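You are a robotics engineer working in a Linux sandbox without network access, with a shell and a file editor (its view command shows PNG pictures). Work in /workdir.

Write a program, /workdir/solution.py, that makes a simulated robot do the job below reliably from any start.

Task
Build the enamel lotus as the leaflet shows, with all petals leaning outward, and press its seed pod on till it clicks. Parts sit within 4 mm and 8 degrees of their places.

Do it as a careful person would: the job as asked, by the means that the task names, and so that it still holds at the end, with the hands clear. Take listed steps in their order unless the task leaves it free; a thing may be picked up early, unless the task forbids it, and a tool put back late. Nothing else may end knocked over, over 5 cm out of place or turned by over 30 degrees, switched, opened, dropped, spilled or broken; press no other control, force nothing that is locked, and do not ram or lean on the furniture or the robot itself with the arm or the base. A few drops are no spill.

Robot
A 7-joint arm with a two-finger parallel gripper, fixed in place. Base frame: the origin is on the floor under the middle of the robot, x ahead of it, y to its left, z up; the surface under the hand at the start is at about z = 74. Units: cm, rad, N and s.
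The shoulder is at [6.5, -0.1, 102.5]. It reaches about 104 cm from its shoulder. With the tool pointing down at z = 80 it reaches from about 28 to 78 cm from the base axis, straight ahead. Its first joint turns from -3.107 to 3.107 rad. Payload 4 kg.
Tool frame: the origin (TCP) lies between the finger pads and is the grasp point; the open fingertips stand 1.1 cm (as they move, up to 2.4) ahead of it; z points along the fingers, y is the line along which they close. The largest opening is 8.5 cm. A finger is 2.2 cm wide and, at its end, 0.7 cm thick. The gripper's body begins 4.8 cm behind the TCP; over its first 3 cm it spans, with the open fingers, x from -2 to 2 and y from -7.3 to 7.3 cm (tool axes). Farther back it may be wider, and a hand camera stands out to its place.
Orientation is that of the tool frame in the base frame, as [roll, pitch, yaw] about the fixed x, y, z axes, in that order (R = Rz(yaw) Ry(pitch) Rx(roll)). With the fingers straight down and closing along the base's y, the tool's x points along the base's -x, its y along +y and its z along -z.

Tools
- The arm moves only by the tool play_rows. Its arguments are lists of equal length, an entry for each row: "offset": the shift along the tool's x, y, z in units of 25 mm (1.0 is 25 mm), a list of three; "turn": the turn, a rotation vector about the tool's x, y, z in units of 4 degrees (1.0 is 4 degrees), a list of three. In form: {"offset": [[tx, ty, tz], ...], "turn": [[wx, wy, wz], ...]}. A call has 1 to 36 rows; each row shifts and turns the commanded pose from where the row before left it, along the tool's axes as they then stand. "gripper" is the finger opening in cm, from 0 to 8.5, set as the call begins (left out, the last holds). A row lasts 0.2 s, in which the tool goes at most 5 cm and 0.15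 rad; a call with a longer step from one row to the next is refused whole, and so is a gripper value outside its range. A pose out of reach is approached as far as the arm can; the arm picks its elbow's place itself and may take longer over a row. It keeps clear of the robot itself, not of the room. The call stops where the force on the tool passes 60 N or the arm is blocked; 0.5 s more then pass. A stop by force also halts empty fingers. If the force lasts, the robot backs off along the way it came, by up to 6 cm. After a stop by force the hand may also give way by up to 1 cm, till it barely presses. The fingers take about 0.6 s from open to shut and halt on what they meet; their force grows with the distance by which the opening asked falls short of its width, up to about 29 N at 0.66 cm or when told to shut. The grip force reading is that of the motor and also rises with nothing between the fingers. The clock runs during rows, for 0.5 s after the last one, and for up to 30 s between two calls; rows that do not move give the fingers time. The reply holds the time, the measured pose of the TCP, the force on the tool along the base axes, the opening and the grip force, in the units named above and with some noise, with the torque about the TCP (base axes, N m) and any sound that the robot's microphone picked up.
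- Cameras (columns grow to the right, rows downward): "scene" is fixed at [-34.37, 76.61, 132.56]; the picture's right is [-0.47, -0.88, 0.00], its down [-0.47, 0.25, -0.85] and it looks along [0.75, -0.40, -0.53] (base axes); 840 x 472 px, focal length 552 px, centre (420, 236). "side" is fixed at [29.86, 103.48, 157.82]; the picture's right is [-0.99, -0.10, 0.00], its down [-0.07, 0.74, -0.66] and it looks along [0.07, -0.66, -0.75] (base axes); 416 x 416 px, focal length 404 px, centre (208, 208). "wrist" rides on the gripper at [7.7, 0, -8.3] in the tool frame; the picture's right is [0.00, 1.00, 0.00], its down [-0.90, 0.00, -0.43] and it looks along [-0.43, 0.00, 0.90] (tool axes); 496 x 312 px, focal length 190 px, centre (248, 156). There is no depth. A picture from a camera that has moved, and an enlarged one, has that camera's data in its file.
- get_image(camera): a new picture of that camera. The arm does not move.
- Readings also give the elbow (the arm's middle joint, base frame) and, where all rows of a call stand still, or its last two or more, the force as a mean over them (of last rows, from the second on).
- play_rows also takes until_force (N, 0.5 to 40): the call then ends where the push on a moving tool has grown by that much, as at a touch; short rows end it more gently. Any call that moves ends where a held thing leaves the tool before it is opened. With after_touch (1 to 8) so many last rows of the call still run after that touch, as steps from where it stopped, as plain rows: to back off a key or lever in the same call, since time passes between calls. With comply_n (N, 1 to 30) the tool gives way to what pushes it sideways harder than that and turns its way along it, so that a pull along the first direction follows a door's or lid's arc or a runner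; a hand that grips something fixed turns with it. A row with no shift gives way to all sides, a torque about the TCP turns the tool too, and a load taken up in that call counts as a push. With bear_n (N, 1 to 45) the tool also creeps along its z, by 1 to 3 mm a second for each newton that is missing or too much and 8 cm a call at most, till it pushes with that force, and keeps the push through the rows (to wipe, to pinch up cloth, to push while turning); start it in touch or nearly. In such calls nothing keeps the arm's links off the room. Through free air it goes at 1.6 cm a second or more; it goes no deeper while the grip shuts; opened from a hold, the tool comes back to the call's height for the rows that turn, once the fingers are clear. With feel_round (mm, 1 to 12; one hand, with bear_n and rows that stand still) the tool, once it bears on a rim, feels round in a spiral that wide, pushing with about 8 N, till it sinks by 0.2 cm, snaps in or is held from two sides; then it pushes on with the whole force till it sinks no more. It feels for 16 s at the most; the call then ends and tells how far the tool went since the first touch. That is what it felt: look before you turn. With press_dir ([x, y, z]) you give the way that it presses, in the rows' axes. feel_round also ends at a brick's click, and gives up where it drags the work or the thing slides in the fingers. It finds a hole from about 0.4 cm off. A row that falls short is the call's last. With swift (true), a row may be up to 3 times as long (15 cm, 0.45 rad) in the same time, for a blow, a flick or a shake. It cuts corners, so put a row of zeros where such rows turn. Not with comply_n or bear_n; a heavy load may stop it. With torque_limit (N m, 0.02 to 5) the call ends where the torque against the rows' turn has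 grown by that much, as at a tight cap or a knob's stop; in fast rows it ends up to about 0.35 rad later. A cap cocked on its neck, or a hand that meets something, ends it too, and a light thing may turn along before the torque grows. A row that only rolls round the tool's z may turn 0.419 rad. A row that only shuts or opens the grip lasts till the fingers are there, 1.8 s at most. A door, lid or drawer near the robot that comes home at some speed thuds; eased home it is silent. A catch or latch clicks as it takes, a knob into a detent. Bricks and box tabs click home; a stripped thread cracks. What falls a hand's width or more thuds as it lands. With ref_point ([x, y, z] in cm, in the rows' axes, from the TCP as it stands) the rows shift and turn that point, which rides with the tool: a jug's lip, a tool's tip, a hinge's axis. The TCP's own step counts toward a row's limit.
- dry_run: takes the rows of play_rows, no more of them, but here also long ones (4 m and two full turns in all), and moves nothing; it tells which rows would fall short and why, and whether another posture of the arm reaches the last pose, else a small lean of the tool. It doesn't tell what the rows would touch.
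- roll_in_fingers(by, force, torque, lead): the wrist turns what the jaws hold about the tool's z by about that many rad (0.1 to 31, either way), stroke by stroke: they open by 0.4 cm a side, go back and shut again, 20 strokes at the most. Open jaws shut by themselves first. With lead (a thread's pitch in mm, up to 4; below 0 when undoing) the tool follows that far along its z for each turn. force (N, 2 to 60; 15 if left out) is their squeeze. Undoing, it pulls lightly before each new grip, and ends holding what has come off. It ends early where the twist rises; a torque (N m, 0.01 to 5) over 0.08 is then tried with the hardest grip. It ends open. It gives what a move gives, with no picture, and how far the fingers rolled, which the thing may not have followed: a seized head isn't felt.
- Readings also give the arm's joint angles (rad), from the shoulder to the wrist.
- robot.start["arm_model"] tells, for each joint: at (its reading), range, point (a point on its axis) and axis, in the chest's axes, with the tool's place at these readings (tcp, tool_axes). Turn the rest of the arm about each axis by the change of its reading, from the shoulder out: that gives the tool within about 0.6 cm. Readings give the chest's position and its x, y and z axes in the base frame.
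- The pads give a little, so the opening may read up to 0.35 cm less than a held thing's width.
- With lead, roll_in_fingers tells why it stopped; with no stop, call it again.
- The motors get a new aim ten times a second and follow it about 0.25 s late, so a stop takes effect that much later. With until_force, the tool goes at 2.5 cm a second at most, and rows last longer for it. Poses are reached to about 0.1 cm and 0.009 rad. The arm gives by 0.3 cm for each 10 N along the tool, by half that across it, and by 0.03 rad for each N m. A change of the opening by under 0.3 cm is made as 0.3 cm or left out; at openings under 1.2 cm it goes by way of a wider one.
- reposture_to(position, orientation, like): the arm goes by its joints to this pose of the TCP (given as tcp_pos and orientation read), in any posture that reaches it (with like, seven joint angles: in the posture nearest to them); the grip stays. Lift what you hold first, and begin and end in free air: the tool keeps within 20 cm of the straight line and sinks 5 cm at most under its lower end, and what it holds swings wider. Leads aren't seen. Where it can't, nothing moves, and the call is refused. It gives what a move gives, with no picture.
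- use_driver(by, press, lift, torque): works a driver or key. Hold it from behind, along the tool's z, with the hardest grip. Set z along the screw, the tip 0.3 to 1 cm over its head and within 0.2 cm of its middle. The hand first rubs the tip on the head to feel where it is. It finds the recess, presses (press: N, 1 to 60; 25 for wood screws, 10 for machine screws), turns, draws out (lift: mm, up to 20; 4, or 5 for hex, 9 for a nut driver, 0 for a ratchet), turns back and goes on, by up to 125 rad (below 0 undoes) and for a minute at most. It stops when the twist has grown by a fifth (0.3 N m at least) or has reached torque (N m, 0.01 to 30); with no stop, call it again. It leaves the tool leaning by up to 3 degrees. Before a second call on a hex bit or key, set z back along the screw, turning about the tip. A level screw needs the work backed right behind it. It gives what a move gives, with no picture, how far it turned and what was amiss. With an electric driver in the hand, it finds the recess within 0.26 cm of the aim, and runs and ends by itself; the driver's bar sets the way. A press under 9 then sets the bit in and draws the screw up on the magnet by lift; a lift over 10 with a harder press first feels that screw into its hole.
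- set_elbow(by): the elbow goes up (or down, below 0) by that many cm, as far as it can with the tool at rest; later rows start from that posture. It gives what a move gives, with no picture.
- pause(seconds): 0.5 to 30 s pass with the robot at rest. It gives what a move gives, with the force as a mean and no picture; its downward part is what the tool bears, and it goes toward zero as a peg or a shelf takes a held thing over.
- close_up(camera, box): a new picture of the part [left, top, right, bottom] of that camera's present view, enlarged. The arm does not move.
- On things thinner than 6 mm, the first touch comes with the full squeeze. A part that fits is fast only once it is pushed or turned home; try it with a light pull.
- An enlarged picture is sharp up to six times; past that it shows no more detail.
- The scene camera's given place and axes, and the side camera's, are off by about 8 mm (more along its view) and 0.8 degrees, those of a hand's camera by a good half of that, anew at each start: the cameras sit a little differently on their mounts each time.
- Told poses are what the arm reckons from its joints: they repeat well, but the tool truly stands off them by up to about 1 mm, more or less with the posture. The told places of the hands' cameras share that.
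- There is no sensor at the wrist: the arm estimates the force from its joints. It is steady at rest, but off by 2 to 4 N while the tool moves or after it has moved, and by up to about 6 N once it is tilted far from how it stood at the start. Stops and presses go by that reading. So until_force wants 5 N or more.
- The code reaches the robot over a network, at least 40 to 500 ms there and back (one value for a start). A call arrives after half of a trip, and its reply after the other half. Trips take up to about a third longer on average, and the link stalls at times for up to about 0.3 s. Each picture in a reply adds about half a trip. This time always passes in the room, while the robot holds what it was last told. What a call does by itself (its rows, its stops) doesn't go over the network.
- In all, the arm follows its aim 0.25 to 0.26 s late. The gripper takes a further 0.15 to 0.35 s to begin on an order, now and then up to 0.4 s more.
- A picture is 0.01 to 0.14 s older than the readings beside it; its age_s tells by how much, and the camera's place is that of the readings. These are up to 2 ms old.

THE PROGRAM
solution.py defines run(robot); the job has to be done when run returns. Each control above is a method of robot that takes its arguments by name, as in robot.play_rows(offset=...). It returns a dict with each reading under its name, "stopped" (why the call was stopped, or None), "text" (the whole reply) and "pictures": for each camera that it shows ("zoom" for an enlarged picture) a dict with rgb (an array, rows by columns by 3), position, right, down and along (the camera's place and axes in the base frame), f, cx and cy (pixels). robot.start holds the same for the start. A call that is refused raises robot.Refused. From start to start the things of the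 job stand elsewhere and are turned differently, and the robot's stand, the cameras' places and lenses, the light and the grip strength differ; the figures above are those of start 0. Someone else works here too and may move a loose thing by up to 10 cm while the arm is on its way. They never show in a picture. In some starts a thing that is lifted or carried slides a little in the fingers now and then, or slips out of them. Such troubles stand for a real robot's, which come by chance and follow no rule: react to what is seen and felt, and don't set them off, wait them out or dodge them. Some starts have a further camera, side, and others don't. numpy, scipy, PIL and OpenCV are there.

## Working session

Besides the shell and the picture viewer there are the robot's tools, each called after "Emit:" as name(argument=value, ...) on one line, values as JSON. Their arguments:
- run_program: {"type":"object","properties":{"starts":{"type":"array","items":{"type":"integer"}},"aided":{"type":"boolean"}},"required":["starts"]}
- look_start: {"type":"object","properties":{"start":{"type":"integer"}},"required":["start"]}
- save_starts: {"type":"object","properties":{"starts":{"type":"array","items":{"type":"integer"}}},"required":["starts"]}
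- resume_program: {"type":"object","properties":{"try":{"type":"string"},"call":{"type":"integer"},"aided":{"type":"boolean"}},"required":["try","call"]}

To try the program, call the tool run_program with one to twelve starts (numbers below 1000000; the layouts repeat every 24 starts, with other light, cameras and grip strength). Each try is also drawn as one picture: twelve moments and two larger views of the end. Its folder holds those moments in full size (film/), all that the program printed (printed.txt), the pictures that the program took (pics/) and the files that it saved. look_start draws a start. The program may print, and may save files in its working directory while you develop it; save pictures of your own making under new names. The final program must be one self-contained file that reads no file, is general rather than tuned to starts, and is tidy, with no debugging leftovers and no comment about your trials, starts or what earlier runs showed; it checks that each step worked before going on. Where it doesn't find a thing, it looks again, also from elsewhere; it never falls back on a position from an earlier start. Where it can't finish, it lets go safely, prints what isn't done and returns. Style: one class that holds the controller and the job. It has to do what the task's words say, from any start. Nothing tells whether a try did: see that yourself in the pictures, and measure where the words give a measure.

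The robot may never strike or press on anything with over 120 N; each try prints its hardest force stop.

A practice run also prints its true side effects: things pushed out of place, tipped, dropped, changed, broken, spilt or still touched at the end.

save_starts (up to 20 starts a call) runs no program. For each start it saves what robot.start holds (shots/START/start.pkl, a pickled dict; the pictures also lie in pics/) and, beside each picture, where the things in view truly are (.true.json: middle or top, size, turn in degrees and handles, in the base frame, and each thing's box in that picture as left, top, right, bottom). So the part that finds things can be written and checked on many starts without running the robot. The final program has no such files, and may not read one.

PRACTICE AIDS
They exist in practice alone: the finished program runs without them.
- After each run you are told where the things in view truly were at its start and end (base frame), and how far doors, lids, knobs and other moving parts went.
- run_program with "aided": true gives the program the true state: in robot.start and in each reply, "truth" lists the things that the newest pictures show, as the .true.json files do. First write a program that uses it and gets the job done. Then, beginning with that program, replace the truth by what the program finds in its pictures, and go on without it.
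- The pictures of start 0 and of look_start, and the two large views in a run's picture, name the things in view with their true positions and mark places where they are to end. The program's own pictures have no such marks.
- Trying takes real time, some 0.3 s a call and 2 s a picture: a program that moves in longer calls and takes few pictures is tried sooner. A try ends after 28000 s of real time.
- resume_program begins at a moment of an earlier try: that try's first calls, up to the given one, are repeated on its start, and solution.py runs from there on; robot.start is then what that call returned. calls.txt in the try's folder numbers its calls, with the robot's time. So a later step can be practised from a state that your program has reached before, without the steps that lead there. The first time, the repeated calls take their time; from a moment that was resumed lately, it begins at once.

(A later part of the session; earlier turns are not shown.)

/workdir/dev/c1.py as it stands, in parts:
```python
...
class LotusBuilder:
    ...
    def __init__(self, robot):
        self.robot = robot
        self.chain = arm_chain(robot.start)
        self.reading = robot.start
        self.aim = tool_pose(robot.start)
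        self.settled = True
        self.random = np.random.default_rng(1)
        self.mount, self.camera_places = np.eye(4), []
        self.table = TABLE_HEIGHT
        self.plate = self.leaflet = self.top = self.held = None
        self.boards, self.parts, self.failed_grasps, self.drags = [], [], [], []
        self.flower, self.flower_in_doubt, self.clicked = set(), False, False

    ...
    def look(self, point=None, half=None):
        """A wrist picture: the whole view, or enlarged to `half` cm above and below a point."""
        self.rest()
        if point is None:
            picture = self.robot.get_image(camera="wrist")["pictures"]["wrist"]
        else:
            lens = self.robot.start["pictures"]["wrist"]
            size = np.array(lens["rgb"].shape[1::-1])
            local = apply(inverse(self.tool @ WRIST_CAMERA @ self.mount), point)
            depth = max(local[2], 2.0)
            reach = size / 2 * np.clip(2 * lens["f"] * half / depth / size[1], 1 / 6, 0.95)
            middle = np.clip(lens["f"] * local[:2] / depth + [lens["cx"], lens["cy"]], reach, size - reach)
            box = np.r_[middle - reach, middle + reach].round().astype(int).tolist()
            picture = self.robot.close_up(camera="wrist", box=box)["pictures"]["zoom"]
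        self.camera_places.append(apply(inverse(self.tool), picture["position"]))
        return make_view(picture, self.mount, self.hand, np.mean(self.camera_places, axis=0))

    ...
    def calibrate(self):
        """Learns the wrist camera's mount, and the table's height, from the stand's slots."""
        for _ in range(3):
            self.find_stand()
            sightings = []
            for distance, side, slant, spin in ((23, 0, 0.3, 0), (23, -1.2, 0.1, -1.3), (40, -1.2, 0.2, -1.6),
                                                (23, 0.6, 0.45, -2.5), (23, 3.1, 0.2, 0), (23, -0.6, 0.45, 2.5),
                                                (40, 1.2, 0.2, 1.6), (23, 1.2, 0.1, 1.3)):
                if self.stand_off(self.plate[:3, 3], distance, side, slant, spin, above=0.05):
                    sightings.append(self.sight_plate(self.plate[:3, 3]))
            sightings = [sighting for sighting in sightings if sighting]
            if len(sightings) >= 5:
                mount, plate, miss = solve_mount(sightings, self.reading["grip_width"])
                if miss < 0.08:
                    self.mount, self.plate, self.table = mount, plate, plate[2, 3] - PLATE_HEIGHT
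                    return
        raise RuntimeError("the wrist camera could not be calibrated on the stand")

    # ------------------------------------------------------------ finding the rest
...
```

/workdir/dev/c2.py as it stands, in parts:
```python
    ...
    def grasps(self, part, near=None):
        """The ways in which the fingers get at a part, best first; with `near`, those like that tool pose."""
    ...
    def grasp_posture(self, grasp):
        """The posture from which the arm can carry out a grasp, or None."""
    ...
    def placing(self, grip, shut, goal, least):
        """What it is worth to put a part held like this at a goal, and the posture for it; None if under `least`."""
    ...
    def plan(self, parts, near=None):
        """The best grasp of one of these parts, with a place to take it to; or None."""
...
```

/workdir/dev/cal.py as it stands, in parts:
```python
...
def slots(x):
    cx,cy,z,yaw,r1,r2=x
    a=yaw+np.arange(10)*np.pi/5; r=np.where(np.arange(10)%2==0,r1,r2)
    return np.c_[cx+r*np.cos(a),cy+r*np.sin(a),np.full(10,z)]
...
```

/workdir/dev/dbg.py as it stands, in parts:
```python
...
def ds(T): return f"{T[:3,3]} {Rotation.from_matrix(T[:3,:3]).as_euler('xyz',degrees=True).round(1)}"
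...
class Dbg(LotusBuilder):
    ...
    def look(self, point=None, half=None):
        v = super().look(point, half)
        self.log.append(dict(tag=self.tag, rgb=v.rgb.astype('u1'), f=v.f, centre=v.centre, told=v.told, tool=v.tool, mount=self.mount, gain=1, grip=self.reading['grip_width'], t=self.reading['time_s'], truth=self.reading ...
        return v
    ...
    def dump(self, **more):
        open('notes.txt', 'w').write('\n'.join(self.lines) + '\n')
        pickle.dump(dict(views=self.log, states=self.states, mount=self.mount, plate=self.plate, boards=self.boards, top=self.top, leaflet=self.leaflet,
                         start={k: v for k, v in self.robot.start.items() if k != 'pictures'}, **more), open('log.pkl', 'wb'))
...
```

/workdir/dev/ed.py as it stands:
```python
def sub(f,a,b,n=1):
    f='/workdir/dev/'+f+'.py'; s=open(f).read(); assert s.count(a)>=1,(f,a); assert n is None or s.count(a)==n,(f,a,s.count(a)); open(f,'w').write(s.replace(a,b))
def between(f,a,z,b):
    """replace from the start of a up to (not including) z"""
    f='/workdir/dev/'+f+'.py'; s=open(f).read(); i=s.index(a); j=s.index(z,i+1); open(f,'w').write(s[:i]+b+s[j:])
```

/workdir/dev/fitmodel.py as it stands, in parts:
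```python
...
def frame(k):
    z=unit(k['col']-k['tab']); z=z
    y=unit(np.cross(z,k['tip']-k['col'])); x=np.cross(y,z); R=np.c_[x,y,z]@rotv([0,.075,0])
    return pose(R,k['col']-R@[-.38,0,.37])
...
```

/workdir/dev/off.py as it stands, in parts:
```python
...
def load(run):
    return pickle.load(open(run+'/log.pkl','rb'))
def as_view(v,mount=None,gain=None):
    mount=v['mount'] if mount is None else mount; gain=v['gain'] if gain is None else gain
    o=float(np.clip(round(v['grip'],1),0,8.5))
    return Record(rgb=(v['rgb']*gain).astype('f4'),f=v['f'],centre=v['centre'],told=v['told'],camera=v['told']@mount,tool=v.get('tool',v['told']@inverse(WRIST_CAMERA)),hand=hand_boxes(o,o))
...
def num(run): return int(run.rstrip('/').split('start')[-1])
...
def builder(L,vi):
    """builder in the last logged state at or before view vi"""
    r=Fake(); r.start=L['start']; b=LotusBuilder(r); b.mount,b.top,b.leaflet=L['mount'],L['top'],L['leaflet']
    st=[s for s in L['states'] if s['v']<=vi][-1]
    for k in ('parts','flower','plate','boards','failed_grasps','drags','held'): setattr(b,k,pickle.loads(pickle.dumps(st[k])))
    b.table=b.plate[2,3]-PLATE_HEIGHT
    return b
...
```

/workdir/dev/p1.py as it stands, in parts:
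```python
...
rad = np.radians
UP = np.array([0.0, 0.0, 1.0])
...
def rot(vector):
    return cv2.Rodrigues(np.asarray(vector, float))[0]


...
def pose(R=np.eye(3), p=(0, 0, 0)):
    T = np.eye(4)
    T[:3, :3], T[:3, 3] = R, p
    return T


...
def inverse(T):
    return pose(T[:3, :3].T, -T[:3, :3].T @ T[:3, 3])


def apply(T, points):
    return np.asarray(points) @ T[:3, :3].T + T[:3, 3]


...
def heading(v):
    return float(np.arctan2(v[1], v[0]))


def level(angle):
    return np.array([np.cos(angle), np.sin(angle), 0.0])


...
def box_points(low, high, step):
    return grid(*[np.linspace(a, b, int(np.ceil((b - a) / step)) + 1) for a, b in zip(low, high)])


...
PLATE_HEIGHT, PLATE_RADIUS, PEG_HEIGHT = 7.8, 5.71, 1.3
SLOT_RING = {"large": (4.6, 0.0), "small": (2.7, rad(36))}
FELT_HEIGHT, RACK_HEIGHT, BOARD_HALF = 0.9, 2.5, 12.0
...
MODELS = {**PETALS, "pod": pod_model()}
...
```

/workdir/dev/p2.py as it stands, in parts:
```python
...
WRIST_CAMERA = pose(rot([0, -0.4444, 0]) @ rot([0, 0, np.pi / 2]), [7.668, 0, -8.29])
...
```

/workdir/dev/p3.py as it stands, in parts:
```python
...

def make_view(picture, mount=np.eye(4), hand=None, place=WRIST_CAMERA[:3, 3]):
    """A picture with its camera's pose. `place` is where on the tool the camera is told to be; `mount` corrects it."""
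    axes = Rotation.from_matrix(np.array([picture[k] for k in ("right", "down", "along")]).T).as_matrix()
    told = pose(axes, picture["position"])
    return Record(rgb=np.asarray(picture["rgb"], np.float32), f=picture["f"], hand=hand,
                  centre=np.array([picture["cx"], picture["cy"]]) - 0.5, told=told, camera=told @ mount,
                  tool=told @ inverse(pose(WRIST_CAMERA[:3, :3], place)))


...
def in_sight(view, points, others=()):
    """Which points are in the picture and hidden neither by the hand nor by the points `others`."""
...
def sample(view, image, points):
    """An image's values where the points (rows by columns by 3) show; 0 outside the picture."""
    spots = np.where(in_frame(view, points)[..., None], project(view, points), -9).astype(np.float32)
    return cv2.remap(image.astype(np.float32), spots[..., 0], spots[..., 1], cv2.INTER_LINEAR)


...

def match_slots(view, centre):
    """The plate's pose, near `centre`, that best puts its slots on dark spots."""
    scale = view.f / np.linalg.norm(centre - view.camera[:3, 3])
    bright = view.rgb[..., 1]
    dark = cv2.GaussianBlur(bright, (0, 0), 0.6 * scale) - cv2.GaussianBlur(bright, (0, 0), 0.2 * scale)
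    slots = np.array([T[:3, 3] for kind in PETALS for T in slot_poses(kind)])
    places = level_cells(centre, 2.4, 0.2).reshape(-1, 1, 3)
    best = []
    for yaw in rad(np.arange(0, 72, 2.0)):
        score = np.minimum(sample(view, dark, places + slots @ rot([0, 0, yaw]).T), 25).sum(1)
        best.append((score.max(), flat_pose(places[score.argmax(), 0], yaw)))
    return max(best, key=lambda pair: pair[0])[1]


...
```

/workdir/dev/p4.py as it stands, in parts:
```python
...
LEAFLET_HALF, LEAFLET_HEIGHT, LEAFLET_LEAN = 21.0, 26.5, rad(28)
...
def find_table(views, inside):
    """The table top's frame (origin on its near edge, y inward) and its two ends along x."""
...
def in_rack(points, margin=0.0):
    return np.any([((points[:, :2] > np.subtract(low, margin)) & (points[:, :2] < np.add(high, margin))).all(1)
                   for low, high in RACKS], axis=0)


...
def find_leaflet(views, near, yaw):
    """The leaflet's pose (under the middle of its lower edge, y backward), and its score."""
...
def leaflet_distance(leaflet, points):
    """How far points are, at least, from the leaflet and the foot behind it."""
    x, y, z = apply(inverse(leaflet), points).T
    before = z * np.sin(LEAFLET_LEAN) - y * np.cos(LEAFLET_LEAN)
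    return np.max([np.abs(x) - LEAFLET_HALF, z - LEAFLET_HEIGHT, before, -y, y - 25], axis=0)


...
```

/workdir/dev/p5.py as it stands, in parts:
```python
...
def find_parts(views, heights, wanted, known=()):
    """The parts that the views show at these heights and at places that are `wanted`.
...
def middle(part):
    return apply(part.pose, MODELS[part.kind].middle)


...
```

View /workdir/v/a.png

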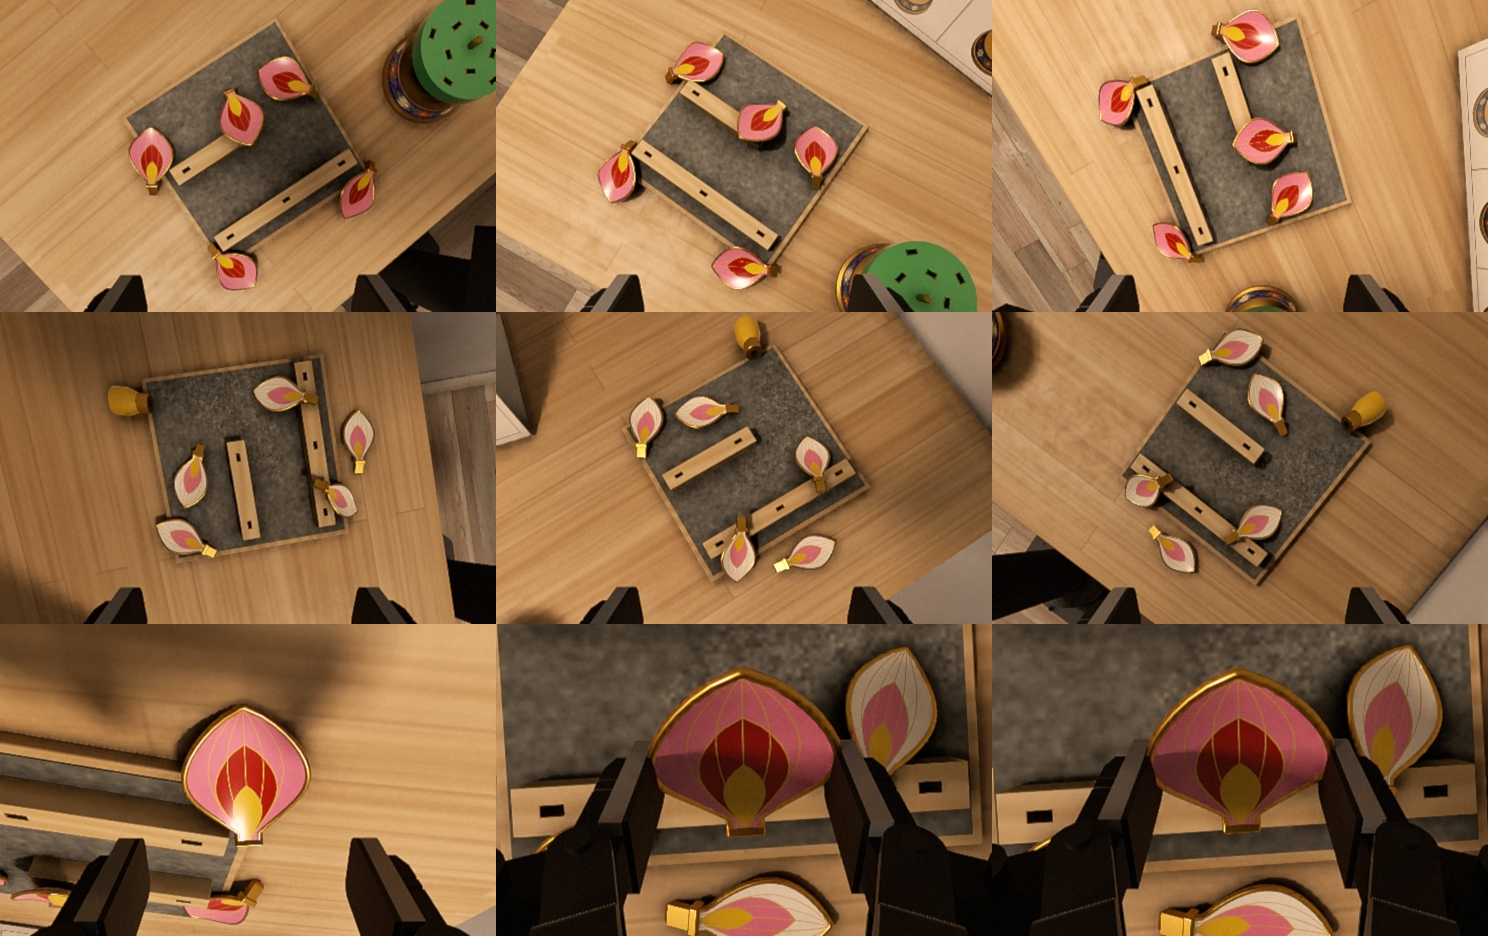

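```bash
cd /workdir && export OMP_NUM_THREADS=1 && cat > dev/t41.py <<'EOF'
exec(open('dev/off.py').read())
L=load('runs/027_start50'); b=builder(L,88); b.held=None
print([(p.kind,middle(p),p.came_to) for p in b.parts], b.flower)
p=[p for p in b.parts if p.came_to=='rack'][0]
goals=b.goals('large',p.came_to,p); st=[g for g in goals if g.on=='stand']
G=b.grasps(p); print(len(G))
for g in G[:60]:
    ok=b.grasp_posture(g) is not None
    if ok: print('%.2f'%g.worth,g.shut,ds(g.grip),[ (r:=b.placing(g.grip,g.shut,s,-9)) and round(r.worth,2) for s in st])
for q in b.parts:
    if q.kind=='large': pl=b.plan([q]); print(middle(q), pl and (pl.goal.on,pl.worth,pl.ease))
EOF
python3 dev/t41.py | cut -c1-400; cat > dev/t42.py <<'EOF'
# colours of felt, paper, wood, plate in the survey views of all logged runs
exec(open('dev/off.py').read())
for run in sorted(glob.glob('runs/02[2567]_start*')):
    L=load(run); V=[as_view(v,L['mount']) for v in L['views'] if v['tag']=='survey_room']; st=L['states'][0]
    felt=box_points((-10.6,-10.8,FELT_HEIGHT),(10.6,10.8,FELT_HEIGHT),.7); felt=felt[~in_rack(felt,1.2)]
    F=np.vstack([apply(B,felt) for B in st['boards']])
    face=apply(L['leaflet'],box_points((-19.5,0,1.5),(19.5,0,20),1)@rot([-LEAFLET_LEAN,0,0]).T)
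    def col(P,q=50):
        c=np.vstack([sample(v,v.rgb,P[None])[0][in_sight(v,P)] for v in V]); return np.r_[np.median(c[:,1]),np.median(c[:,0]/(c[:,1]+1e-3)),np.median(c[:,2]/(c[:,1]+1e-3))]
    ex=[l for l in open(run+'/notes.txt') if ' examine ' in l or ' plan ' in l]; n=next(i for i,l in enumerate(ex) if ' plan ' in l)
    print(run[5:].ljust(13),'felt',col(F),'paper',col(face),'examines',n,flush=True); del L
EOF
python3 dev/t42.py
```

```text
[('small', array([57.34, 12.62, 75.86]), None), ('small', array([59.81,  3.67, 74.25]), None), ('large', array([20.88, 72.99, 75.21]), None), ('small', array([71.93, 28.33, 75.1 ]), None), ('pod', array([86.36, 17.8 , 75.75]), None), ('small', array([74.75, 21.56, 75.14]), None), ('small', array([71.52,  6.07, 75.67]), None), ('large', array([66.16, 10.82, 78.87]), 'rack')] {('large', 3)}
640
0.75 5.3 [2.55 0.   3.99] [-180.    0. -180.] [None, None, None, None]
0.75 5.3 [-2.55  0.    3.99] [180.   0.   0.] [None, None, None, None]
0.75 5.3 [3.07 0.   3.49] [180. -10. 180.] [None, None, None, None]
0.75 5.3 [-3.07 -0.    3.49] [180. -10.   0.] [None, None, None, None]
0.74 5.3 [1.95 0.   4.38] [-180.   10. -180.] [None, None, None, None]
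0.74 5.3 [-1.95  0.    4.38] [180.  10.   0.] [None, None, None, None]
0.74 5.3 [ 3.49 -0.    2.92] [180. -20. 180.] [None, None, None, None]
0.74 5.3 [-3.49  0.    2.92] [180. -20.   0.] [None, None, None, None]
0.72 5.3 [3.82 0.   2.28] [180. -30. 180.] [None, None, None, None]
0.72 5.3 [-3.82 -0.    2.28] [180. -30.   0.] [None, None, None, None]
0.70 5.3 [4.02 0.   1.6 ] [ 180.  -40. -180.] [None, None, None, None]
0.70 5.3 [-4.02  0.    1.6 ] [180. -40.   0.] [None, None, None, None]
0.68 5.3 [ 2.55 -0.07  3.98] [ 174.9    0.2 -175.2] [None, None, None, None]
0.68 5.3 [-2.55  0.07  3.98] [174.9   0.2   4.8] [None, None, None, None]
0.68 5.3 [2.55 0.07 3.98] [-174.9    0.2  175.2] [None, None, None, None]
0.68 5.3 [-2.55 -0.07  3.98] [-174.9    0.2   -4.8] [None, None, None, None]
0.67 5.3 [3.   0.   3.99] [-180.    0. -180.] [None, None, None, None]
0.67 5.3 [-3.    0.    3.99] [180.   0.   0.] [None, None, None, None]
0.67 5.3 [ 2.1  -0.    3.99] [-180.    0. -180.] [None, None, None, None]
0.67 5.3 [-2.1   0.    3.99] [180.   0.   0.] [None, None, None, None]
0.67 5.3 [ 3.07 -0.07  3.49] [ 174.1   -9.8 -175.1] [None, None, None, None]
0.67 5.3 [-3.07  0.07  3.49] [174.1  -9.8   4.9] [None, None, None, None]
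0.67 5.3 [3.07 0.07 3.49] [-174.1   -9.8  175.1] [None, None, None, None]
0.67 5.3 [-3.07 -0.07  3.49] [-174.1   -9.8   -4.9] [None, None, None, None]
0.67 5.3 [3.52 0.   3.49] [180. -10. 180.] [None, None, None, None]
0.67 5.3 [-3.52  0.    3.49] [180. -10.   0.] [None, None, None, None]
0.67 5.3 [2.62 0.   3.49] [180. -10. 180.] [None, None, None, None]
0.67 5.3 [-2.62  0.    3.49] [180. -10.   0.] [None, None, None, None]
0.67 5.3 [4.11 0.   0.88] [ 180.  -50. -180.] [None, None, None, None]
0.67 5.3 [-4.11 -0.    0.88] [180. -50.   0.] [None, None, None, None]
0.67 5.3 [ 1.95 -0.07  4.38] [ 175.8   10.2 -175.1] [None, None, None, None]
0.67 5.3 [-1.95  0.07  4.38] [175.8  10.2   4.9] [None, None, None, None]
0.67 5.3 [1.95 0.07 4.38] [-175.8   10.2  175.1] [None, None, None, None]
0.67 5.3 [-1.95 -0.07  4.38] [-175.8   10.2   -4.9] [None, None, None, None]
0.67 5.3 [2.4  0.   4.38] [-180.   10. -180.] [None, None, None, None]
0.67 5.3 [-2.4   0.    4.38] [180.  10.   0.] [None, None, None, None]
0.67 5.3 [1.5  0.   4.38] [-180.   10. -180.] [None, None, None, None]
0.67 5.3 [-1.5  -0.    4.38] [180.  10.   0.] [None, None, None, None]
0.67 5.3 [ 3.5  -0.07  2.92] [ 173.2  -19.7 -174.9] [None, None, None, None]
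0.67 5.3 [-3.5   0.07  2.92] [173.2 -19.7   5.1] [None, None, None, None]
0.67 5.3 [3.5  0.07 2.92] [-173.2  -19.7  174.9] [None, None, None, None]
0.67 5.3 [-3.5  -0.07  2.92] [-173.2  -19.7   -5.1] [None, None, None, None]
0.66 5.3 [ 3.94 -0.    2.92] [180. -20. 180.] [None, None, None, None]
0.66 5.3 [-3.94  0.    2.92] [180. -20.   0.] [None, None, None, None]
0.66 5.3 [ 3.04 -0.    2.92] [180. -20. 180.] [None, None, None, None]
0.66 5.3 [-3.04  0.    2.92] [180. -20.   0.] [None, None, None, None]
[20.88 72.99 75.21] None
[66.16 10.82 78.87] ('table', np.float64(-0.3460872733378201), np.float64(0.739623033075503))
022_start1    felt [84.22  1.05  0.91] paper [159.3    1.06   0.92] examines 2
022_start10   felt [121.95   1.     0.93] paper [193.24   1.03   0.94] examines 2
022_start11   felt [90.92  1.02  0.9 ] paper [170.69   1.04   0.92] examines 2
022_start12   felt [99.21  1.09  0.85] paper [180.     1.08   0.9 ] examines 2
022_start13   felt [114.37   0.98   0.94] paper [187.08   1.02   0.95] examines 2
022_start14   felt [100.94   0.99   0.92] paper [158.96   1.02   0.93] examines 2
022_start2    felt [94.07  1.04  0.91] paper [170.19   1.05   0.92] examines 2
022_start3    felt [74.73  1.08  0.91] paper [142.62   1.1    0.91] examines 2
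022_start4    felt [108.77   1.03   0.98] paper [192.21   1.04   0.97] examines 2
022_start5    felt [82.74  0.92  0.97] paper [150.77   0.97   0.95] examines 2
022_start6    felt [84.75  1.01  1.  ] paper [147.64   1.05   0.97] examines 2
022_start9    felt [89.59  1.02  0.94] paper [160.27   1.04   0.95] examines 2
025_start14   felt [100.74   0.99   0.92] paper [159.07   1.02   0.93] examines 2
025_start24   felt [77.7   1.01  0.93] paper [150.1    1.03   0.93] examines 2
025_start31   felt [91.58  1.02  0.98] paper [160.73   1.05   0.97] examines 2
025_start32   felt [91.95  1.02  0.9 ] paper [149.88   1.04   0.9 ] examines 2
025_start35   felt [111.14   1.05   0.92] paper [190.49   1.06   0.93] examines 2
025_start36   felt [111.79   1.02   0.93] paper [191.59   1.03   0.95] examines 2
025_start37   felt [106.28   0.97   0.97] paper [183.     1.     0.96] examines 2
025_start39   felt [94.18  0.99  0.99] paper [162.38   1.02   0.97] examines 2
025_start40   felt [110.44   1.07   0.89] paper [170.14   1.06   0.91] examines 2
025_start41   felt [93.34  1.02  0.93] paper [156.84   1.06   0.92] examines 2
025_start42   felt [105.23   0.99   0.96] paper [173.39   1.02   0.96] examines 2
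025_start43   felt [83.99  1.09  0.89] paper [159.79   1.09   0.91] examines 2
026_start0    felt [96.81  1.07  0.89] paper [184.13   1.06   0.92] examines 2
026_start15   felt [83.49  1.07  0.86] paper [143.45   1.08   0.88] examines 2
026_start16   felt [131.31   0.99   0.98] paper [204.75   1.03   0.97] examines 2
026_start17   felt [109.64   1.1    0.87] paper [179.27   1.08   0.9 ] examines 2
026_start18   felt [96.34  1.04  0.93] paper [174.35   1.05   0.94] examines 2
026_start19   felt [77.47  0.95  0.96] paper [151.44   1.     0.95] examines 2
026_start24   felt [78.03  1.01  0.93] paper [150.32   1.03   0.93] examines 2
026_start31   felt [95.9   1.02  0.98] paper [162.41   1.04   0.97] examines 2
026_start38   felt [113.85   1.04   0.86] paper [180.46   1.05   0.88] examines 2
026_start40   felt [109.85   1.07   0.89] paper [170.18   1.06   0.91] examines 2
026_start7    felt [101.88   0.94   1.02] paper [169.09   0.99   1.  ] examines 2
026_start8    felt [105.35   1.04   0.89] paper [162.2    1.03   0.91] examines 2
027_start19   felt [77.44  0.95  0.96] paper [151.01   1.     0.95] examines 2
027_start20   felt [96.66  1.03  0.93] paper [164.94   1.05   0.94] examines 2
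027_start21   felt [105.39   1.02   0.92] paper [191.03   1.03   0.95] examines 2
027_start22   felt [120.82   1.     0.96] paper [187.44   1.02   0.96] examines 2
027_start23   felt [106.78   0.99   0.95] paper [178.1    1.02   0.94] examines 2
027_start38   felt [113.64   1.04   0.86] paper [179.79   1.05   0.88] examines 2
027_start49   felt [111.62   1.02   0.99] paper [210.03   1.04   0.98] examines 2
027_start50   felt [93.08  1.19  0.79] paper [130.04   1.21   0.68] examines 15
027_start51   felt [100.93   1.02   0.89] paper [181.41   1.03   0.92] examines 2
027_start53   felt [110.89   1.14   0.9 ] paper [189.53   1.13   0.92] examines 2
027_start58   felt [110.79   1.04   0.86] paper [178.01   1.05   0.88] examines 2
027_start59   felt [117.75   1.01   0.9 ] paper [187.38   1.02   0.94] examines 2
```

```bash
cd /workdir && export OMP_NUM_THREADS=1 && cat > dev/t43.py <<'EOF'
# keeps calibration, survey and first examine views of all logged runs, and compares plate and felt colours
exec(open('dev/off.py').read())
D={}
for run in sorted(glob.glob('runs/02[2567]_start*')):
    if num(run) in D: continue
    L=load(run); V=[as_view(v,L['mount']) for v in L['views'] if v['tag']=='survey_room']; st=L['states'][0]
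    C=[as_view(v,L['mount']) for v in L['views'] if v['tag']=='calibrate'][2:]
    felt=box_points((-10.6,-10.8,FELT_HEIGHT),(10.6,10.8,FELT_HEIGHT),.7); felt=felt[~in_rack(felt,1.2)]
    F=np.vstack([apply(B,felt) for B in st['boards']])
    P=st['plate'][:3,3]+np.array([r*level(a) for r in (1.5,3.65,5.3) for a in np.arange(0,6.28,.1)])
    def col(V,P):
        c=np.vstack([sample(v,v.rgb,P[None])[0][in_sight(v,P)] for v in V]); return np.r_[np.median(c[:,1]),np.median(c[:,0]/(c[:,1]+1e-3)),np.median(c[:,2]/(c[:,1]+1e-3))]
    f,p=col(V,F),col(C,P); lf=inverse(L['top'].frame)@L['leaflet']
    print(run[5:].ljust(13),'felt',f,'plate',p,'ratio',p/f,'leaflet',lf[:2,3].round(0),'%.0f'%np.degrees(heading(lf[:,0])),flush=True)
    n=[i for i,v in enumerate(L['views']) if v['tag']=='examine'][5]
    D[num(run)]=dict(views=L['views'][:n+1],**{k:L[k] for k in ('mount','top','leaflet','start')},states=L['states'][:1],felt=f,plate=p); del L
pickle.dump(D,open('dev/first.pkl','wb'))
EOF
python3 dev/t43.py; ls -la dev/first.pkl
```

```text
022_start1    felt [84.22  1.05  0.91] plate [137.85   0.58   0.57] ratio [1.64 0.55 0.63] leaflet [-3. 48.] -0
022_start10   felt [121.95   1.     0.93] plate [167.29   0.58   0.61] ratio [1.37 0.58 0.65] leaflet [-7. 48.] 14
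022_start11   felt [90.92  1.02  0.9 ] plate [134.62   0.56   0.57] ratio [1.48 0.55 0.63] leaflet [ 4. 42.] -6
022_start12   felt [99.21  1.09  0.85] plate [149.41   0.62   0.55] ratio [1.51 0.57 0.64] leaflet [-5. 46.] -5
022_start13   felt [114.37   0.98   0.94] plate [165.3    0.57   0.61] ratio [1.45 0.57 0.65] leaflet [-5. 44.] 4
022_start14   felt [100.94   0.99   0.92] plate [139.26   0.56   0.59] ratio [1.38 0.56 0.64] leaflet [ 4. 46.] 18
022_start2    felt [94.07  1.04  0.91] plate [138.19   0.58   0.57] ratio [1.47 0.55 0.63] leaflet [-3. 49.] -17
022_start3    felt [74.73  1.08  0.91] plate [122.25   0.59   0.56] ratio [1.64 0.54 0.62] leaflet [ 1. 44.] 3
022_start4    felt [108.77   1.03   0.98] plate [158.65   0.58   0.63] ratio [1.46 0.57 0.65] leaflet [ 4. 49.] -16
022_start5    felt [82.74  0.92  0.97] plate [139.12   0.5    0.61] ratio [1.68 0.55 0.62] leaflet [ 7. 41.] 6
022_start6    felt [84.75  1.01  1.  ] plate [117.82   0.55   0.62] ratio [1.39 0.54 0.62] leaflet [ 0. 44.] 0
022_start9    felt [89.59  1.02  0.94] plate [130.71   0.57   0.6 ] ratio [1.46 0.56 0.64] leaflet [ 3. 44.] -6
025_start24   felt [77.7   1.01  0.93] plate [123.31   0.55   0.58] ratio [1.59 0.55 0.63] leaflet [13. 44.] -11
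025_start31   felt [91.58  1.02  0.98] plate [129.76   0.56   0.61] ratio [1.42 0.55 0.63] leaflet [12. 45.] -6
025_start32   felt [91.95  1.02  0.9 ] plate [119.04   0.56   0.56] ratio [1.29 0.55 0.62] leaflet [ 3. 42.] 4
025_start35   felt [111.14   1.05   0.92] plate [153.33   0.6    0.6 ] ratio [1.38 0.57 0.65] leaflet [ 4. 42.] -6
025_start36   felt [111.79   1.02   0.93] plate [159.55   0.59   0.61] ratio [1.43 0.57 0.65] leaflet [-4. 47.] -8
025_start37   felt [106.28   0.97   0.97] plate [149.22   0.54   0.62] ratio [1.4  0.56 0.64] leaflet [-6. 44.] 3
025_start39   felt [94.18  0.99  0.99] plate [121.02   0.55   0.62] ratio [1.28 0.55 0.63] leaflet [12. 48.] -3
025_start40   felt [110.44   1.07   0.89] plate [142.2    0.61   0.58] ratio [1.29 0.57 0.65] leaflet [-4. 43.] 9
025_start41   felt [93.34  1.02  0.93] plate [131.92   0.56   0.58] ratio [1.41 0.55 0.62] leaflet [-6. 47.] 2
025_start42   felt [105.23   0.99   0.96] plate [156.97   0.57   0.63] ratio [1.49 0.58 0.66] leaflet [-9. 48.] -4
025_start43   felt [83.99  1.09  0.89] plate [132.17   0.59   0.56] ratio [1.57 0.55 0.62] leaflet [-4. 43.] 2
026_start0    felt [96.81  1.07  0.89] plate [138.84   0.6    0.56] ratio [1.43 0.56 0.63] leaflet [13. 44.] -11
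026_start15   felt [83.49  1.07  0.86] plate [118.02   0.59   0.54] ratio [1.41 0.55 0.63] leaflet [12. 47.] -3
026_start16   felt [131.31   0.99   0.98] plate [170.27   0.57   0.64] ratio [1.3  0.57 0.65] leaflet [-4. 43.] 9
026_start17   felt [109.64   1.1    0.87] plate [149.47   0.63   0.55] ratio [1.36 0.57 0.64] leaflet [-6. 47.] 3
026_start18   felt [96.34  1.04  0.93] plate [141.45   0.58   0.59] ratio [1.47 0.56 0.63] leaflet [-8. 48.] -4
026_start19   felt [77.47  0.95  0.96] plate [124.96   0.51   0.59] ratio [1.61 0.54 0.62] leaflet [-4. 43.] 2
026_start38   felt [113.85   1.04   0.86] plate [161.16   0.59   0.55] ratio [1.42 0.57 0.65] leaflet [ 4. 46.] 18
026_start7    felt [101.88   0.94   1.02] plate [147.31   0.52   0.64] ratio [1.45 0.55 0.63] leaflet [12. 45.] -9
026_start8    felt [105.35   1.04   0.89] plate [141.47   0.59   0.57] ratio [1.34 0.57 0.64] leaflet [ 2. 42.] 4
027_start20   felt [96.66  1.03  0.93] plate [135.14   0.57   0.58] ratio [1.4  0.55 0.63] leaflet [-15.  49.] -1
027_start21   felt [105.39   1.02   0.92] plate [159.43   0.59   0.6 ] ratio [1.51 0.58 0.65] leaflet [-14.  48.] -4
027_start22   felt [120.82   1.     0.96] plate [160.26   0.58   0.63] ratio [1.33 0.58 0.66] leaflet [ 8. 41.] -2
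027_start23   felt [106.78   0.99   0.95] plate [153.58   0.55   0.6 ] ratio [1.44 0.56 0.64] leaflet [11. 48.] 14
027_start49   felt [111.62   1.02   0.99] plate [178.04   0.57   0.63] ratio [1.59 0.56 0.63] leaflet [-3. 47.] 0
027_start50   felt [93.08  1.19  0.79] plate [138.9    0.66   0.5 ] ratio [1.49 0.55 0.63] leaflet [-16.  15.] -16
027_start51   felt [100.93   1.02   0.89] plate [151.02   0.58   0.58] ratio [1.5  0.57 0.65] leaflet [ 1. 44.] 3
027_start53   felt [110.89   1.14   0.9 ] plate [159.36   0.66   0.59] ratio [1.44 0.58 0.66] leaflet [ 4. 60.] 5
027_start58   felt [110.79   1.04   0.86] plate [145.44   0.59   0.54] ratio [1.31 0.56 0.63] leaflet [-7. 49.] 14
027_start59   felt [117.75   1.01   0.9 ] plate [159.93   0.59   0.6 ] ratio [1.36 0.58 0.66] leaflet [ 4. 42.] -7
-rw-r--r-- 1 agent agent 397461427 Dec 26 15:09 dev/first.pkl
```

```bash
cd /workdir && export OMP_NUM_THREADS=1 && python3 - <<'EOF'
exec(open('dev/ed.py').read())
sub('p3','''def make_view(picture, mount=np.eye(4), hand=None, place=WRIST_CAMERA[:3, 3]):
    """A picture with its camera's pose. `place` is where on the tool the camera is told to be; `mount` corrects it."""
''','''def make_view(picture, mount=np.eye(4), hand=None, place=WRIST_CAMERA[:3, 3], gains=1.0):
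    """A picture with its camera's pose. `place` is where on the tool the camera is told to be; `mount` corrects it."""
''')
sub('p3','rgb=np.asarray(picture["rgb"], np.float32), f=','rgb=np.float32(gains * np.asarray(picture["rgb"])), f=')
sub('p3','''def match_slots(view, centre):''','''def colour_gains(sightings):
    """The gains that give the plate its own colour in these (view, plate) pairs, whatever the light and the camera."""
    rings = np.array([[radius * level(a) for a in rad(np.arange(0, 360, 6))] for radius in (1.5, 3.65, 5.3)])
    return PLATE_COLOUR / np.median([sample(view, view.rgb, apply(plate, rings)) for view, plate in sightings], (0, 1, 2))


def match_slots(view, centre):''')
sub('p1','''SLOT_RING =''','''PLATE_COLOUR = np.array([82.0, 145.0, 86.0])
SLOT_RING =''')
sub('c1','self.mount, self.camera_places = np.eye(4), []','self.mount, self.camera_places, self.gains = np.eye(4), [], np.ones(3)')
sub('c1','np.mean(self.camera_places, axis=0))','np.mean(self.camera_places, axis=0), self.gains)')
sub('c1','''"""Learns the wrist camera's mount, and the table's height, from the stand's slots."""''','''"""Learns the wrist camera's mount and colour cast, and the table's height, from the stand's plate."""''')
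sub('c1','''plate[2, 3] - PLATE_HEIGHT
                    return
''','''plate[2, 3] - PLATE_HEIGHT
                    self.gains = colour_gains(sightings)
                    return
''')
sub('dbg',"rgb=v.rgb.astype('u1')","rgb=(v.rgb/self.gains).round().clip(0,255).astype('u1')")
sub('dbg',"gain=1,","gain=self.gains,")
EOF
cat > dev/t44.py <<'EOF'
# survey and first two examines with and without white balance
exec(open('dev/off.py').read())
D=pickle.load(open('dev/first.pkl','rb')); part=int(sys.argv[1]); modes=sys.argv[2]
for n in sorted(D)[part::2]:
    L=D[n]; st=L['states'][0]; o=''
    C=[(as_view(v,L['mount']),st['plate']) for v in L['views'] if v['tag']=='calibrate'][2:]
    for mode in modes:
        g=colour_gains(C) if mode!='0' else np.ones(3)
        if mode=='c': g=g/g[1]
        V=[as_view(v,L['mount'],g) for v in L['views'] if v['tag']=='survey_room']; stand=st['plate'][:3,3]-7.8*UP
        top=find_table(V,stand); along,inward,yaw=top.frame[:3,0],top.frame[:3,1],heading(top.frame[:,0])
        lf,like=find_leaflet(V,stand+35*inward,yaw); l=inverse(top.frame)@lf
        E=[as_view(v,L['mount'],g) for v in L['views'] if v['tag']=='examine']; P=[]
        for k in (0,3):
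            c=st['boards'][k//3][:3,3]
            P+=find_parts(E[k:k+3],stand[2]+np.arange(.3,6,.5),lambda p:np.linalg.norm(p[:2]-c[:2])<26 and np.linalg.norm(p[:2]-stand[:2])>5 and leaflet_distance(lf,p[None])[0]>.5,P)[0]
        o+=' | %s ends%s leaf %.2f %s %3.0f  %s min %.2f mean %.2f'%(mode,top.ends,like,l[:2,3].round(0),np.degrees(heading(l[:,0])),''.join(str(sum(p.kind==k for p in P)) for k in MODELS),min(p.share for p in P),np.mean([p.share for p in P]))
    print(n,g,o,flush=True)
EOF
(timeout 570 python3 dev/t44.py 0 0b > /tmp/a.txt 2>&1 &) ; timeout 570 python3 dev/t44.py 1 0b > /tmp/b.txt 2>&1; sleep 8; cat /tmp/a.txt /tmp/b.txt
```

```text
0 [0.98 1.04 1.09]  | 0 ends[-58.0, 70.0] leaf 0.84 [13. 44.] -11  551 min 0.57 mean 0.78 | b ends[-58.0, 70.0] leaf 0.89 [13. 44.] -11  551 min 0.60 mean 0.84
2 [1.03 1.05 1.09]  | 0 ends[-57.0, 70.0] leaf 0.80 [-3. 49.] -17  551 min 0.67 mean 0.77 | b ends[-57.0, 70.0] leaf 0.84 [-2. 49.] -17  551 min 0.76 mean 0.83
4 [0.89 0.91 0.86]  | 0 ends[-62.0, 65.0] leaf 0.88 [ 4. 49.] -16  551 min 0.81 mean 0.89 | b ends[-62.0, 65.0] leaf 0.87 [ 4. 49.] -16  551 min 0.62 mean 0.80
6 [1.27 1.23 1.18]  | 0 ends[-67.0, 60.0] leaf 0.91 [ 0. 44.]   0  551 min 0.61 mean 0.85 | b ends[-67.0, 60.0] leaf 0.87 [ 0. 44.]   1  551 min 0.63 mean 0.79
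8 [1.   1.03 1.08]  | 0 ends[-59.0, 68.0] leaf 0.84 [ 2. 42.]   4  561 min 0.61 mean 0.73 | b ends[-59.0, 68.0] leaf 0.88 [ 3. 42.]   5  561 min 0.70 mean 0.81
10 [0.84 0.87 0.84]  | 0 ends[-66.0, 62.0] leaf 0.86 [-7. 48.]  14  551 min 0.70 mean 0.86 | b ends[-66.0, 62.0] leaf 0.87 [-7. 48.]  14  551 min 0.67 mean 0.83
12 [0.88 0.97 1.04]  | 0 ends[-69.0, 59.0] leaf 0.69 [-5. 46.]  -5  551 min 0.56 mean 0.76 | b ends[-69.0, 59.0] leaf 0.85 [-4. 46.]  -7  551 min 0.59 mean 0.84
14 [1.07 1.04 1.05]  | 0 ends[-67.0, 60.0] leaf 0.88 [ 4. 46.]  18  551 min 0.67 mean 0.86 | b ends[-67.0, 60.0] leaf 0.88 [ 4. 46.]  18  551 min 0.70 mean 0.87
16 [0.85 0.85 0.79]  | 0 ends[-65.0, 63.0] leaf 0.87 [-4. 43.]   9  551 min 0.75 mean 0.81 | b ends[-65.0, 63.0] leaf 0.83 [-4. 43.]   9  551 min 0.56 mean 0.73
18 [1.01 1.03 1.04]  | 0 ends[-67.0, 61.0] leaf 0.84 [-8. 48.]  -4  551 min 0.65 mean 0.80 | b ends[-67.0, 61.0] leaf 0.86 [-9. 48.]  -4  551 min 0.67 mean 0.81
20 [1.06 1.07 1.08]  | 0 ends[-71.0, 57.0] leaf 0.82 [-15.  49.]  -1  551 min 0.52 mean 0.73 | b ends[-71.0, 57.0] leaf 0.84 [-15.  49.]  -1  551 min 0.56 mean 0.75
22 [0.87 0.9  0.84]  | 0 ends[-60.0, 68.0] leaf 0.89 [ 8. 41.]  -2  551 min 0.77 mean 0.85 | b ends[-60.0, 68.0] leaf 0.88 [ 9. 41.]  -1  551 min 0.64 mean 0.78
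24 [1.23 1.18 1.21]  | 0 ends[-58.0, 70.0] leaf 0.90 [13. 44.] -11  551 min 0.62 mean 0.78 | b ends[-58.0, 70.0] leaf 0.90 [13. 44.] -11  551 min 0.63 mean 0.82
32 [1.25 1.22 1.29]  | 0 ends[-59.0, 68.0] leaf 0.87 [ 3. 42.]   4  551 min 0.64 mean 0.76 | b ends[-59.0, 68.0] leaf 0.89 [ 3. 42.]   4  551 min 0.69 mean 0.83
36 [0.88 0.91 0.89]  | 0 ends[-69.0, 59.0] leaf 0.86 [-4. 47.]  -8  551 min 0.72 mean 0.84 | b ends[-69.0, 59.0] leaf 0.86 [-4. 47.]  -8  551 min 0.70 mean 0.83
38 [0.85 0.9  0.96]  | 0 ends[-67.0, 60.0] leaf 0.74 [ 4. 46.]  18  551 min 0.70 mean 0.82 | b ends[-67.0, 61.0] leaf 0.85 [ 4. 46.]  18  551 min 0.67 mean 0.87
40 [0.94 1.02 1.04]  | 0 ends[-65.0, 63.0] leaf 0.77 [-4. 43.]   9  551 min 0.62 mean 0.76 | b ends[-65.0, 63.0] leaf 0.84 [-3. 43.]   8  551 min 0.67 mean 0.79
42 [0.91 0.92 0.87]  | 0 ends[-67.0, 61.0] leaf 0.88 [-9. 48.]  -4  551 min 0.74 mean 0.87 | b ends[-67.0, 61.0] leaf 0.85 [-9. 48.]  -4  551 min 0.70 mean 0.84
49 [0.81 0.81 0.78]  | 0 ends[-69.0, 58.0] leaf 0.91 [-3. 47.]   0  551 min 0.78 mean 0.84 | b ends[-69.0, 58.0] leaf 0.90 [-3. 47.]   0  551 min 0.67 mean 0.80
51 [0.93 0.96 0.98]  | 0 ends[-69.0, 58.0] leaf 0.83 [ 1. 44.]   3  551 min 0.67 mean 0.83 | b ends[-69.0, 59.0] leaf 0.87 [ 1. 44.]   3  551 min 0.69 mean 0.84
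58 [0.97 1.   1.09]  | 0 ends[-66.0, 62.0] leaf 0.78 [-7. 49.]  14  551 min 0.64 mean 0.72 | b ends[-66.0, 62.0] leaf 0.85 [-7. 48.]  14  551 min 0.62 mean 0.81
1 [1.02 1.05 1.08]  | 0 ends[-69.0, 58.0] leaf 0.85 [-3. 48.]  -0  551 min 0.53 mean 0.74 | b ends[-69.0, 58.0] leaf 0.88 [-3. 47.]  -0  551 min 0.62 mean 0.78
3 [1.14 1.19 1.26]  | 0 ends[-69.0, 58.0] leaf 0.84 [ 1. 44.]   3  551 min 0.55 mean 0.77 | b ends[-69.0, 58.0] leaf 0.89 [ 1. 44.]   3  551 min 0.74 mean 0.84
5 [1.17 1.04 1.01]  | 0 ends[-60.0, 68.0] leaf 0.93 [ 7. 41.]   6  551 min 0.64 mean 0.73 | b ends[-60.0, 68.0] leaf 0.88 [ 8. 42.]   5  551 min 0.60 mean 0.66
7 [1.07 0.98 0.9 ]  | 0 ends[-58.0, 70.0] leaf 0.92 [12. 45.]  -9  551 min 0.64 mean 0.76 | b ends[-58.0, 69.0] leaf 0.82 [12. 45.]  -9  551 min 0.47 mean 0.65
9 [1.11 1.11 1.1 ]  | 0 ends[-69.0, 59.0] leaf 0.85 [ 3. 44.]  -6  551 min 0.57 mean 0.78 | b ends[-69.0, 59.0] leaf 0.84 [ 3. 44.]  -6  551 min 0.57 mean 0.77
11 [1.06 1.08 1.1 ]  | 0 ends[-62.0, 65.0] leaf 0.89 [ 4. 42.]  -6  551 min 0.66 mean 0.80 | b ends[-62.0, 65.0] leaf 0.91 [ 3. 42.]  -6  551 min 0.68 mean 0.82
13 [0.88 0.88 0.86]  | 0 ends[-63.0, 65.0] leaf 0.88 [-5. 44.]   4  551 min 0.59 mean 0.83 | b ends[-63.0, 65.0] leaf 0.87 [-5. 44.]   4  551 min 0.59 mean 0.80
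15 [1.17 1.23 1.34]  | 0 ends[-58.0, 70.0] leaf 0.75 [12. 47.]  -3  551 min 0.65 mean 0.77 | b ends[-58.0, 70.0] leaf 0.89 [12. 47.]  -3  551 min 0.58 mean 0.87
17 [0.87 0.97 1.03]  | 0 ends[-70.0, 57.0] leaf 0.76 [-6. 47.]   3  551 min 0.74 mean 0.81 | b ends[-70.0, 58.0] leaf 0.86 [-6. 47.]   2  551 min 0.74 mean 0.88
19 [1.28 1.16 1.16]  | 0 ends[-69.0, 59.0] leaf 0.91 [-4. 43.]   2  551 min 0.59 mean 0.77 | b ends[-69.0, 59.0] leaf 0.87 [-4. 43.]   2  551 min 0.60 mean 0.74
21 [0.87 0.91 0.9 ]  | 0 ends[-70.0, 57.0] leaf 0.84 [-14.  48.]  -4  551 min 0.52 mean 0.85 | b ends[-70.0, 57.0] leaf 0.86 [-14.  48.]  -3  551 min 0.53 mean 0.84
23 [0.95 0.94 0.92]  | 0 ends[-55.0, 72.0] leaf 0.91 [11. 48.]  14  551 min 0.68 mean 0.77 | b ends[-55.0, 72.0] leaf 0.90 [11. 48.]  14  551 min 0.62 mean 0.73
31 [1.11 1.12 1.04]  | 0 ends[-58.0, 70.0] leaf 0.89 [12. 45.]  -6  551 min 0.52 mean 0.69 | b ends[-58.0, 70.0] leaf 0.86 [12. 46.]  -9  541 min 0.50 mean 0.64
35 [0.9  0.95 0.94]  | 0 ends[-62.0, 65.0] leaf 0.84 [ 4. 42.]  -6  551 min 0.70 mean 0.82 | b ends[-62.0, 65.0] leaf 0.86 [ 4. 42.]  -6  551 min 0.65 mean 0.81
37 [1.01 0.97 0.93]  | 0 ends[-63.0, 64.0] leaf 0.89 [-6. 44.]   3  551 min 0.56 mean 0.81 | b ends[-63.0, 64.0] leaf 0.86 [-5. 44.]   3  551 min 0.62 mean 0.77
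39 [1.21 1.2  1.12]  | 0 ends[-57.0, 70.0] leaf 0.91 [12. 48.]  -3  551 min 0.66 mean 0.82 | b ends[-57.0, 70.0] leaf 0.88 [12. 49.]  -3  551 min 0.52 mean 0.71
41 [1.12 1.1  1.14]  | 0 ends[-70.0, 58.0] leaf 0.84 [-6. 47.]   2  551 min 0.67 mean 0.76 | b ends[-70.0, 58.0] leaf 0.85 [-6. 47.]   2  551 min 0.71 mean 0.78
43 [1.05 1.1  1.17]  | 0 ends[-69.0, 59.0] leaf 0.78 [-4. 43.]   2  551 min 0.63 mean 0.82 | b ends[-69.0, 59.0] leaf 0.90 [-4. 43.]   1  551 min 0.77 mean 0.88
50 [0.9  1.04 1.26]  | 0 ends[-58.0, 70.0] leaf 0.50 [-16.  15.] -16  341 min 0.45 mean 0.63 | b ends[-57.0, 71.0] leaf 0.89 [-3. 49.] -16  551 min 0.69 mean 0.87
53 [0.77 0.91 0.9 ]  | 0 ends[-60.0, 68.0] leaf 0.51 [ 4. 60.]   5  551 min 0.72 mean 0.82 | b ends[-60.0, 68.0] leaf 0.87 [ 8. 42.]   7  551 min 0.69 mean 0.82
59 [0.87 0.91 0.9 ]  | 0 ends[-63.0, 65.0] leaf 0.84 [ 4. 42.]  -7  551 min 0.72 mean 0.86 | b ends[-63.0, 65.0] leaf 0.85 [ 4. 42.]  -7  551 min 0.72 mean 0.86
```

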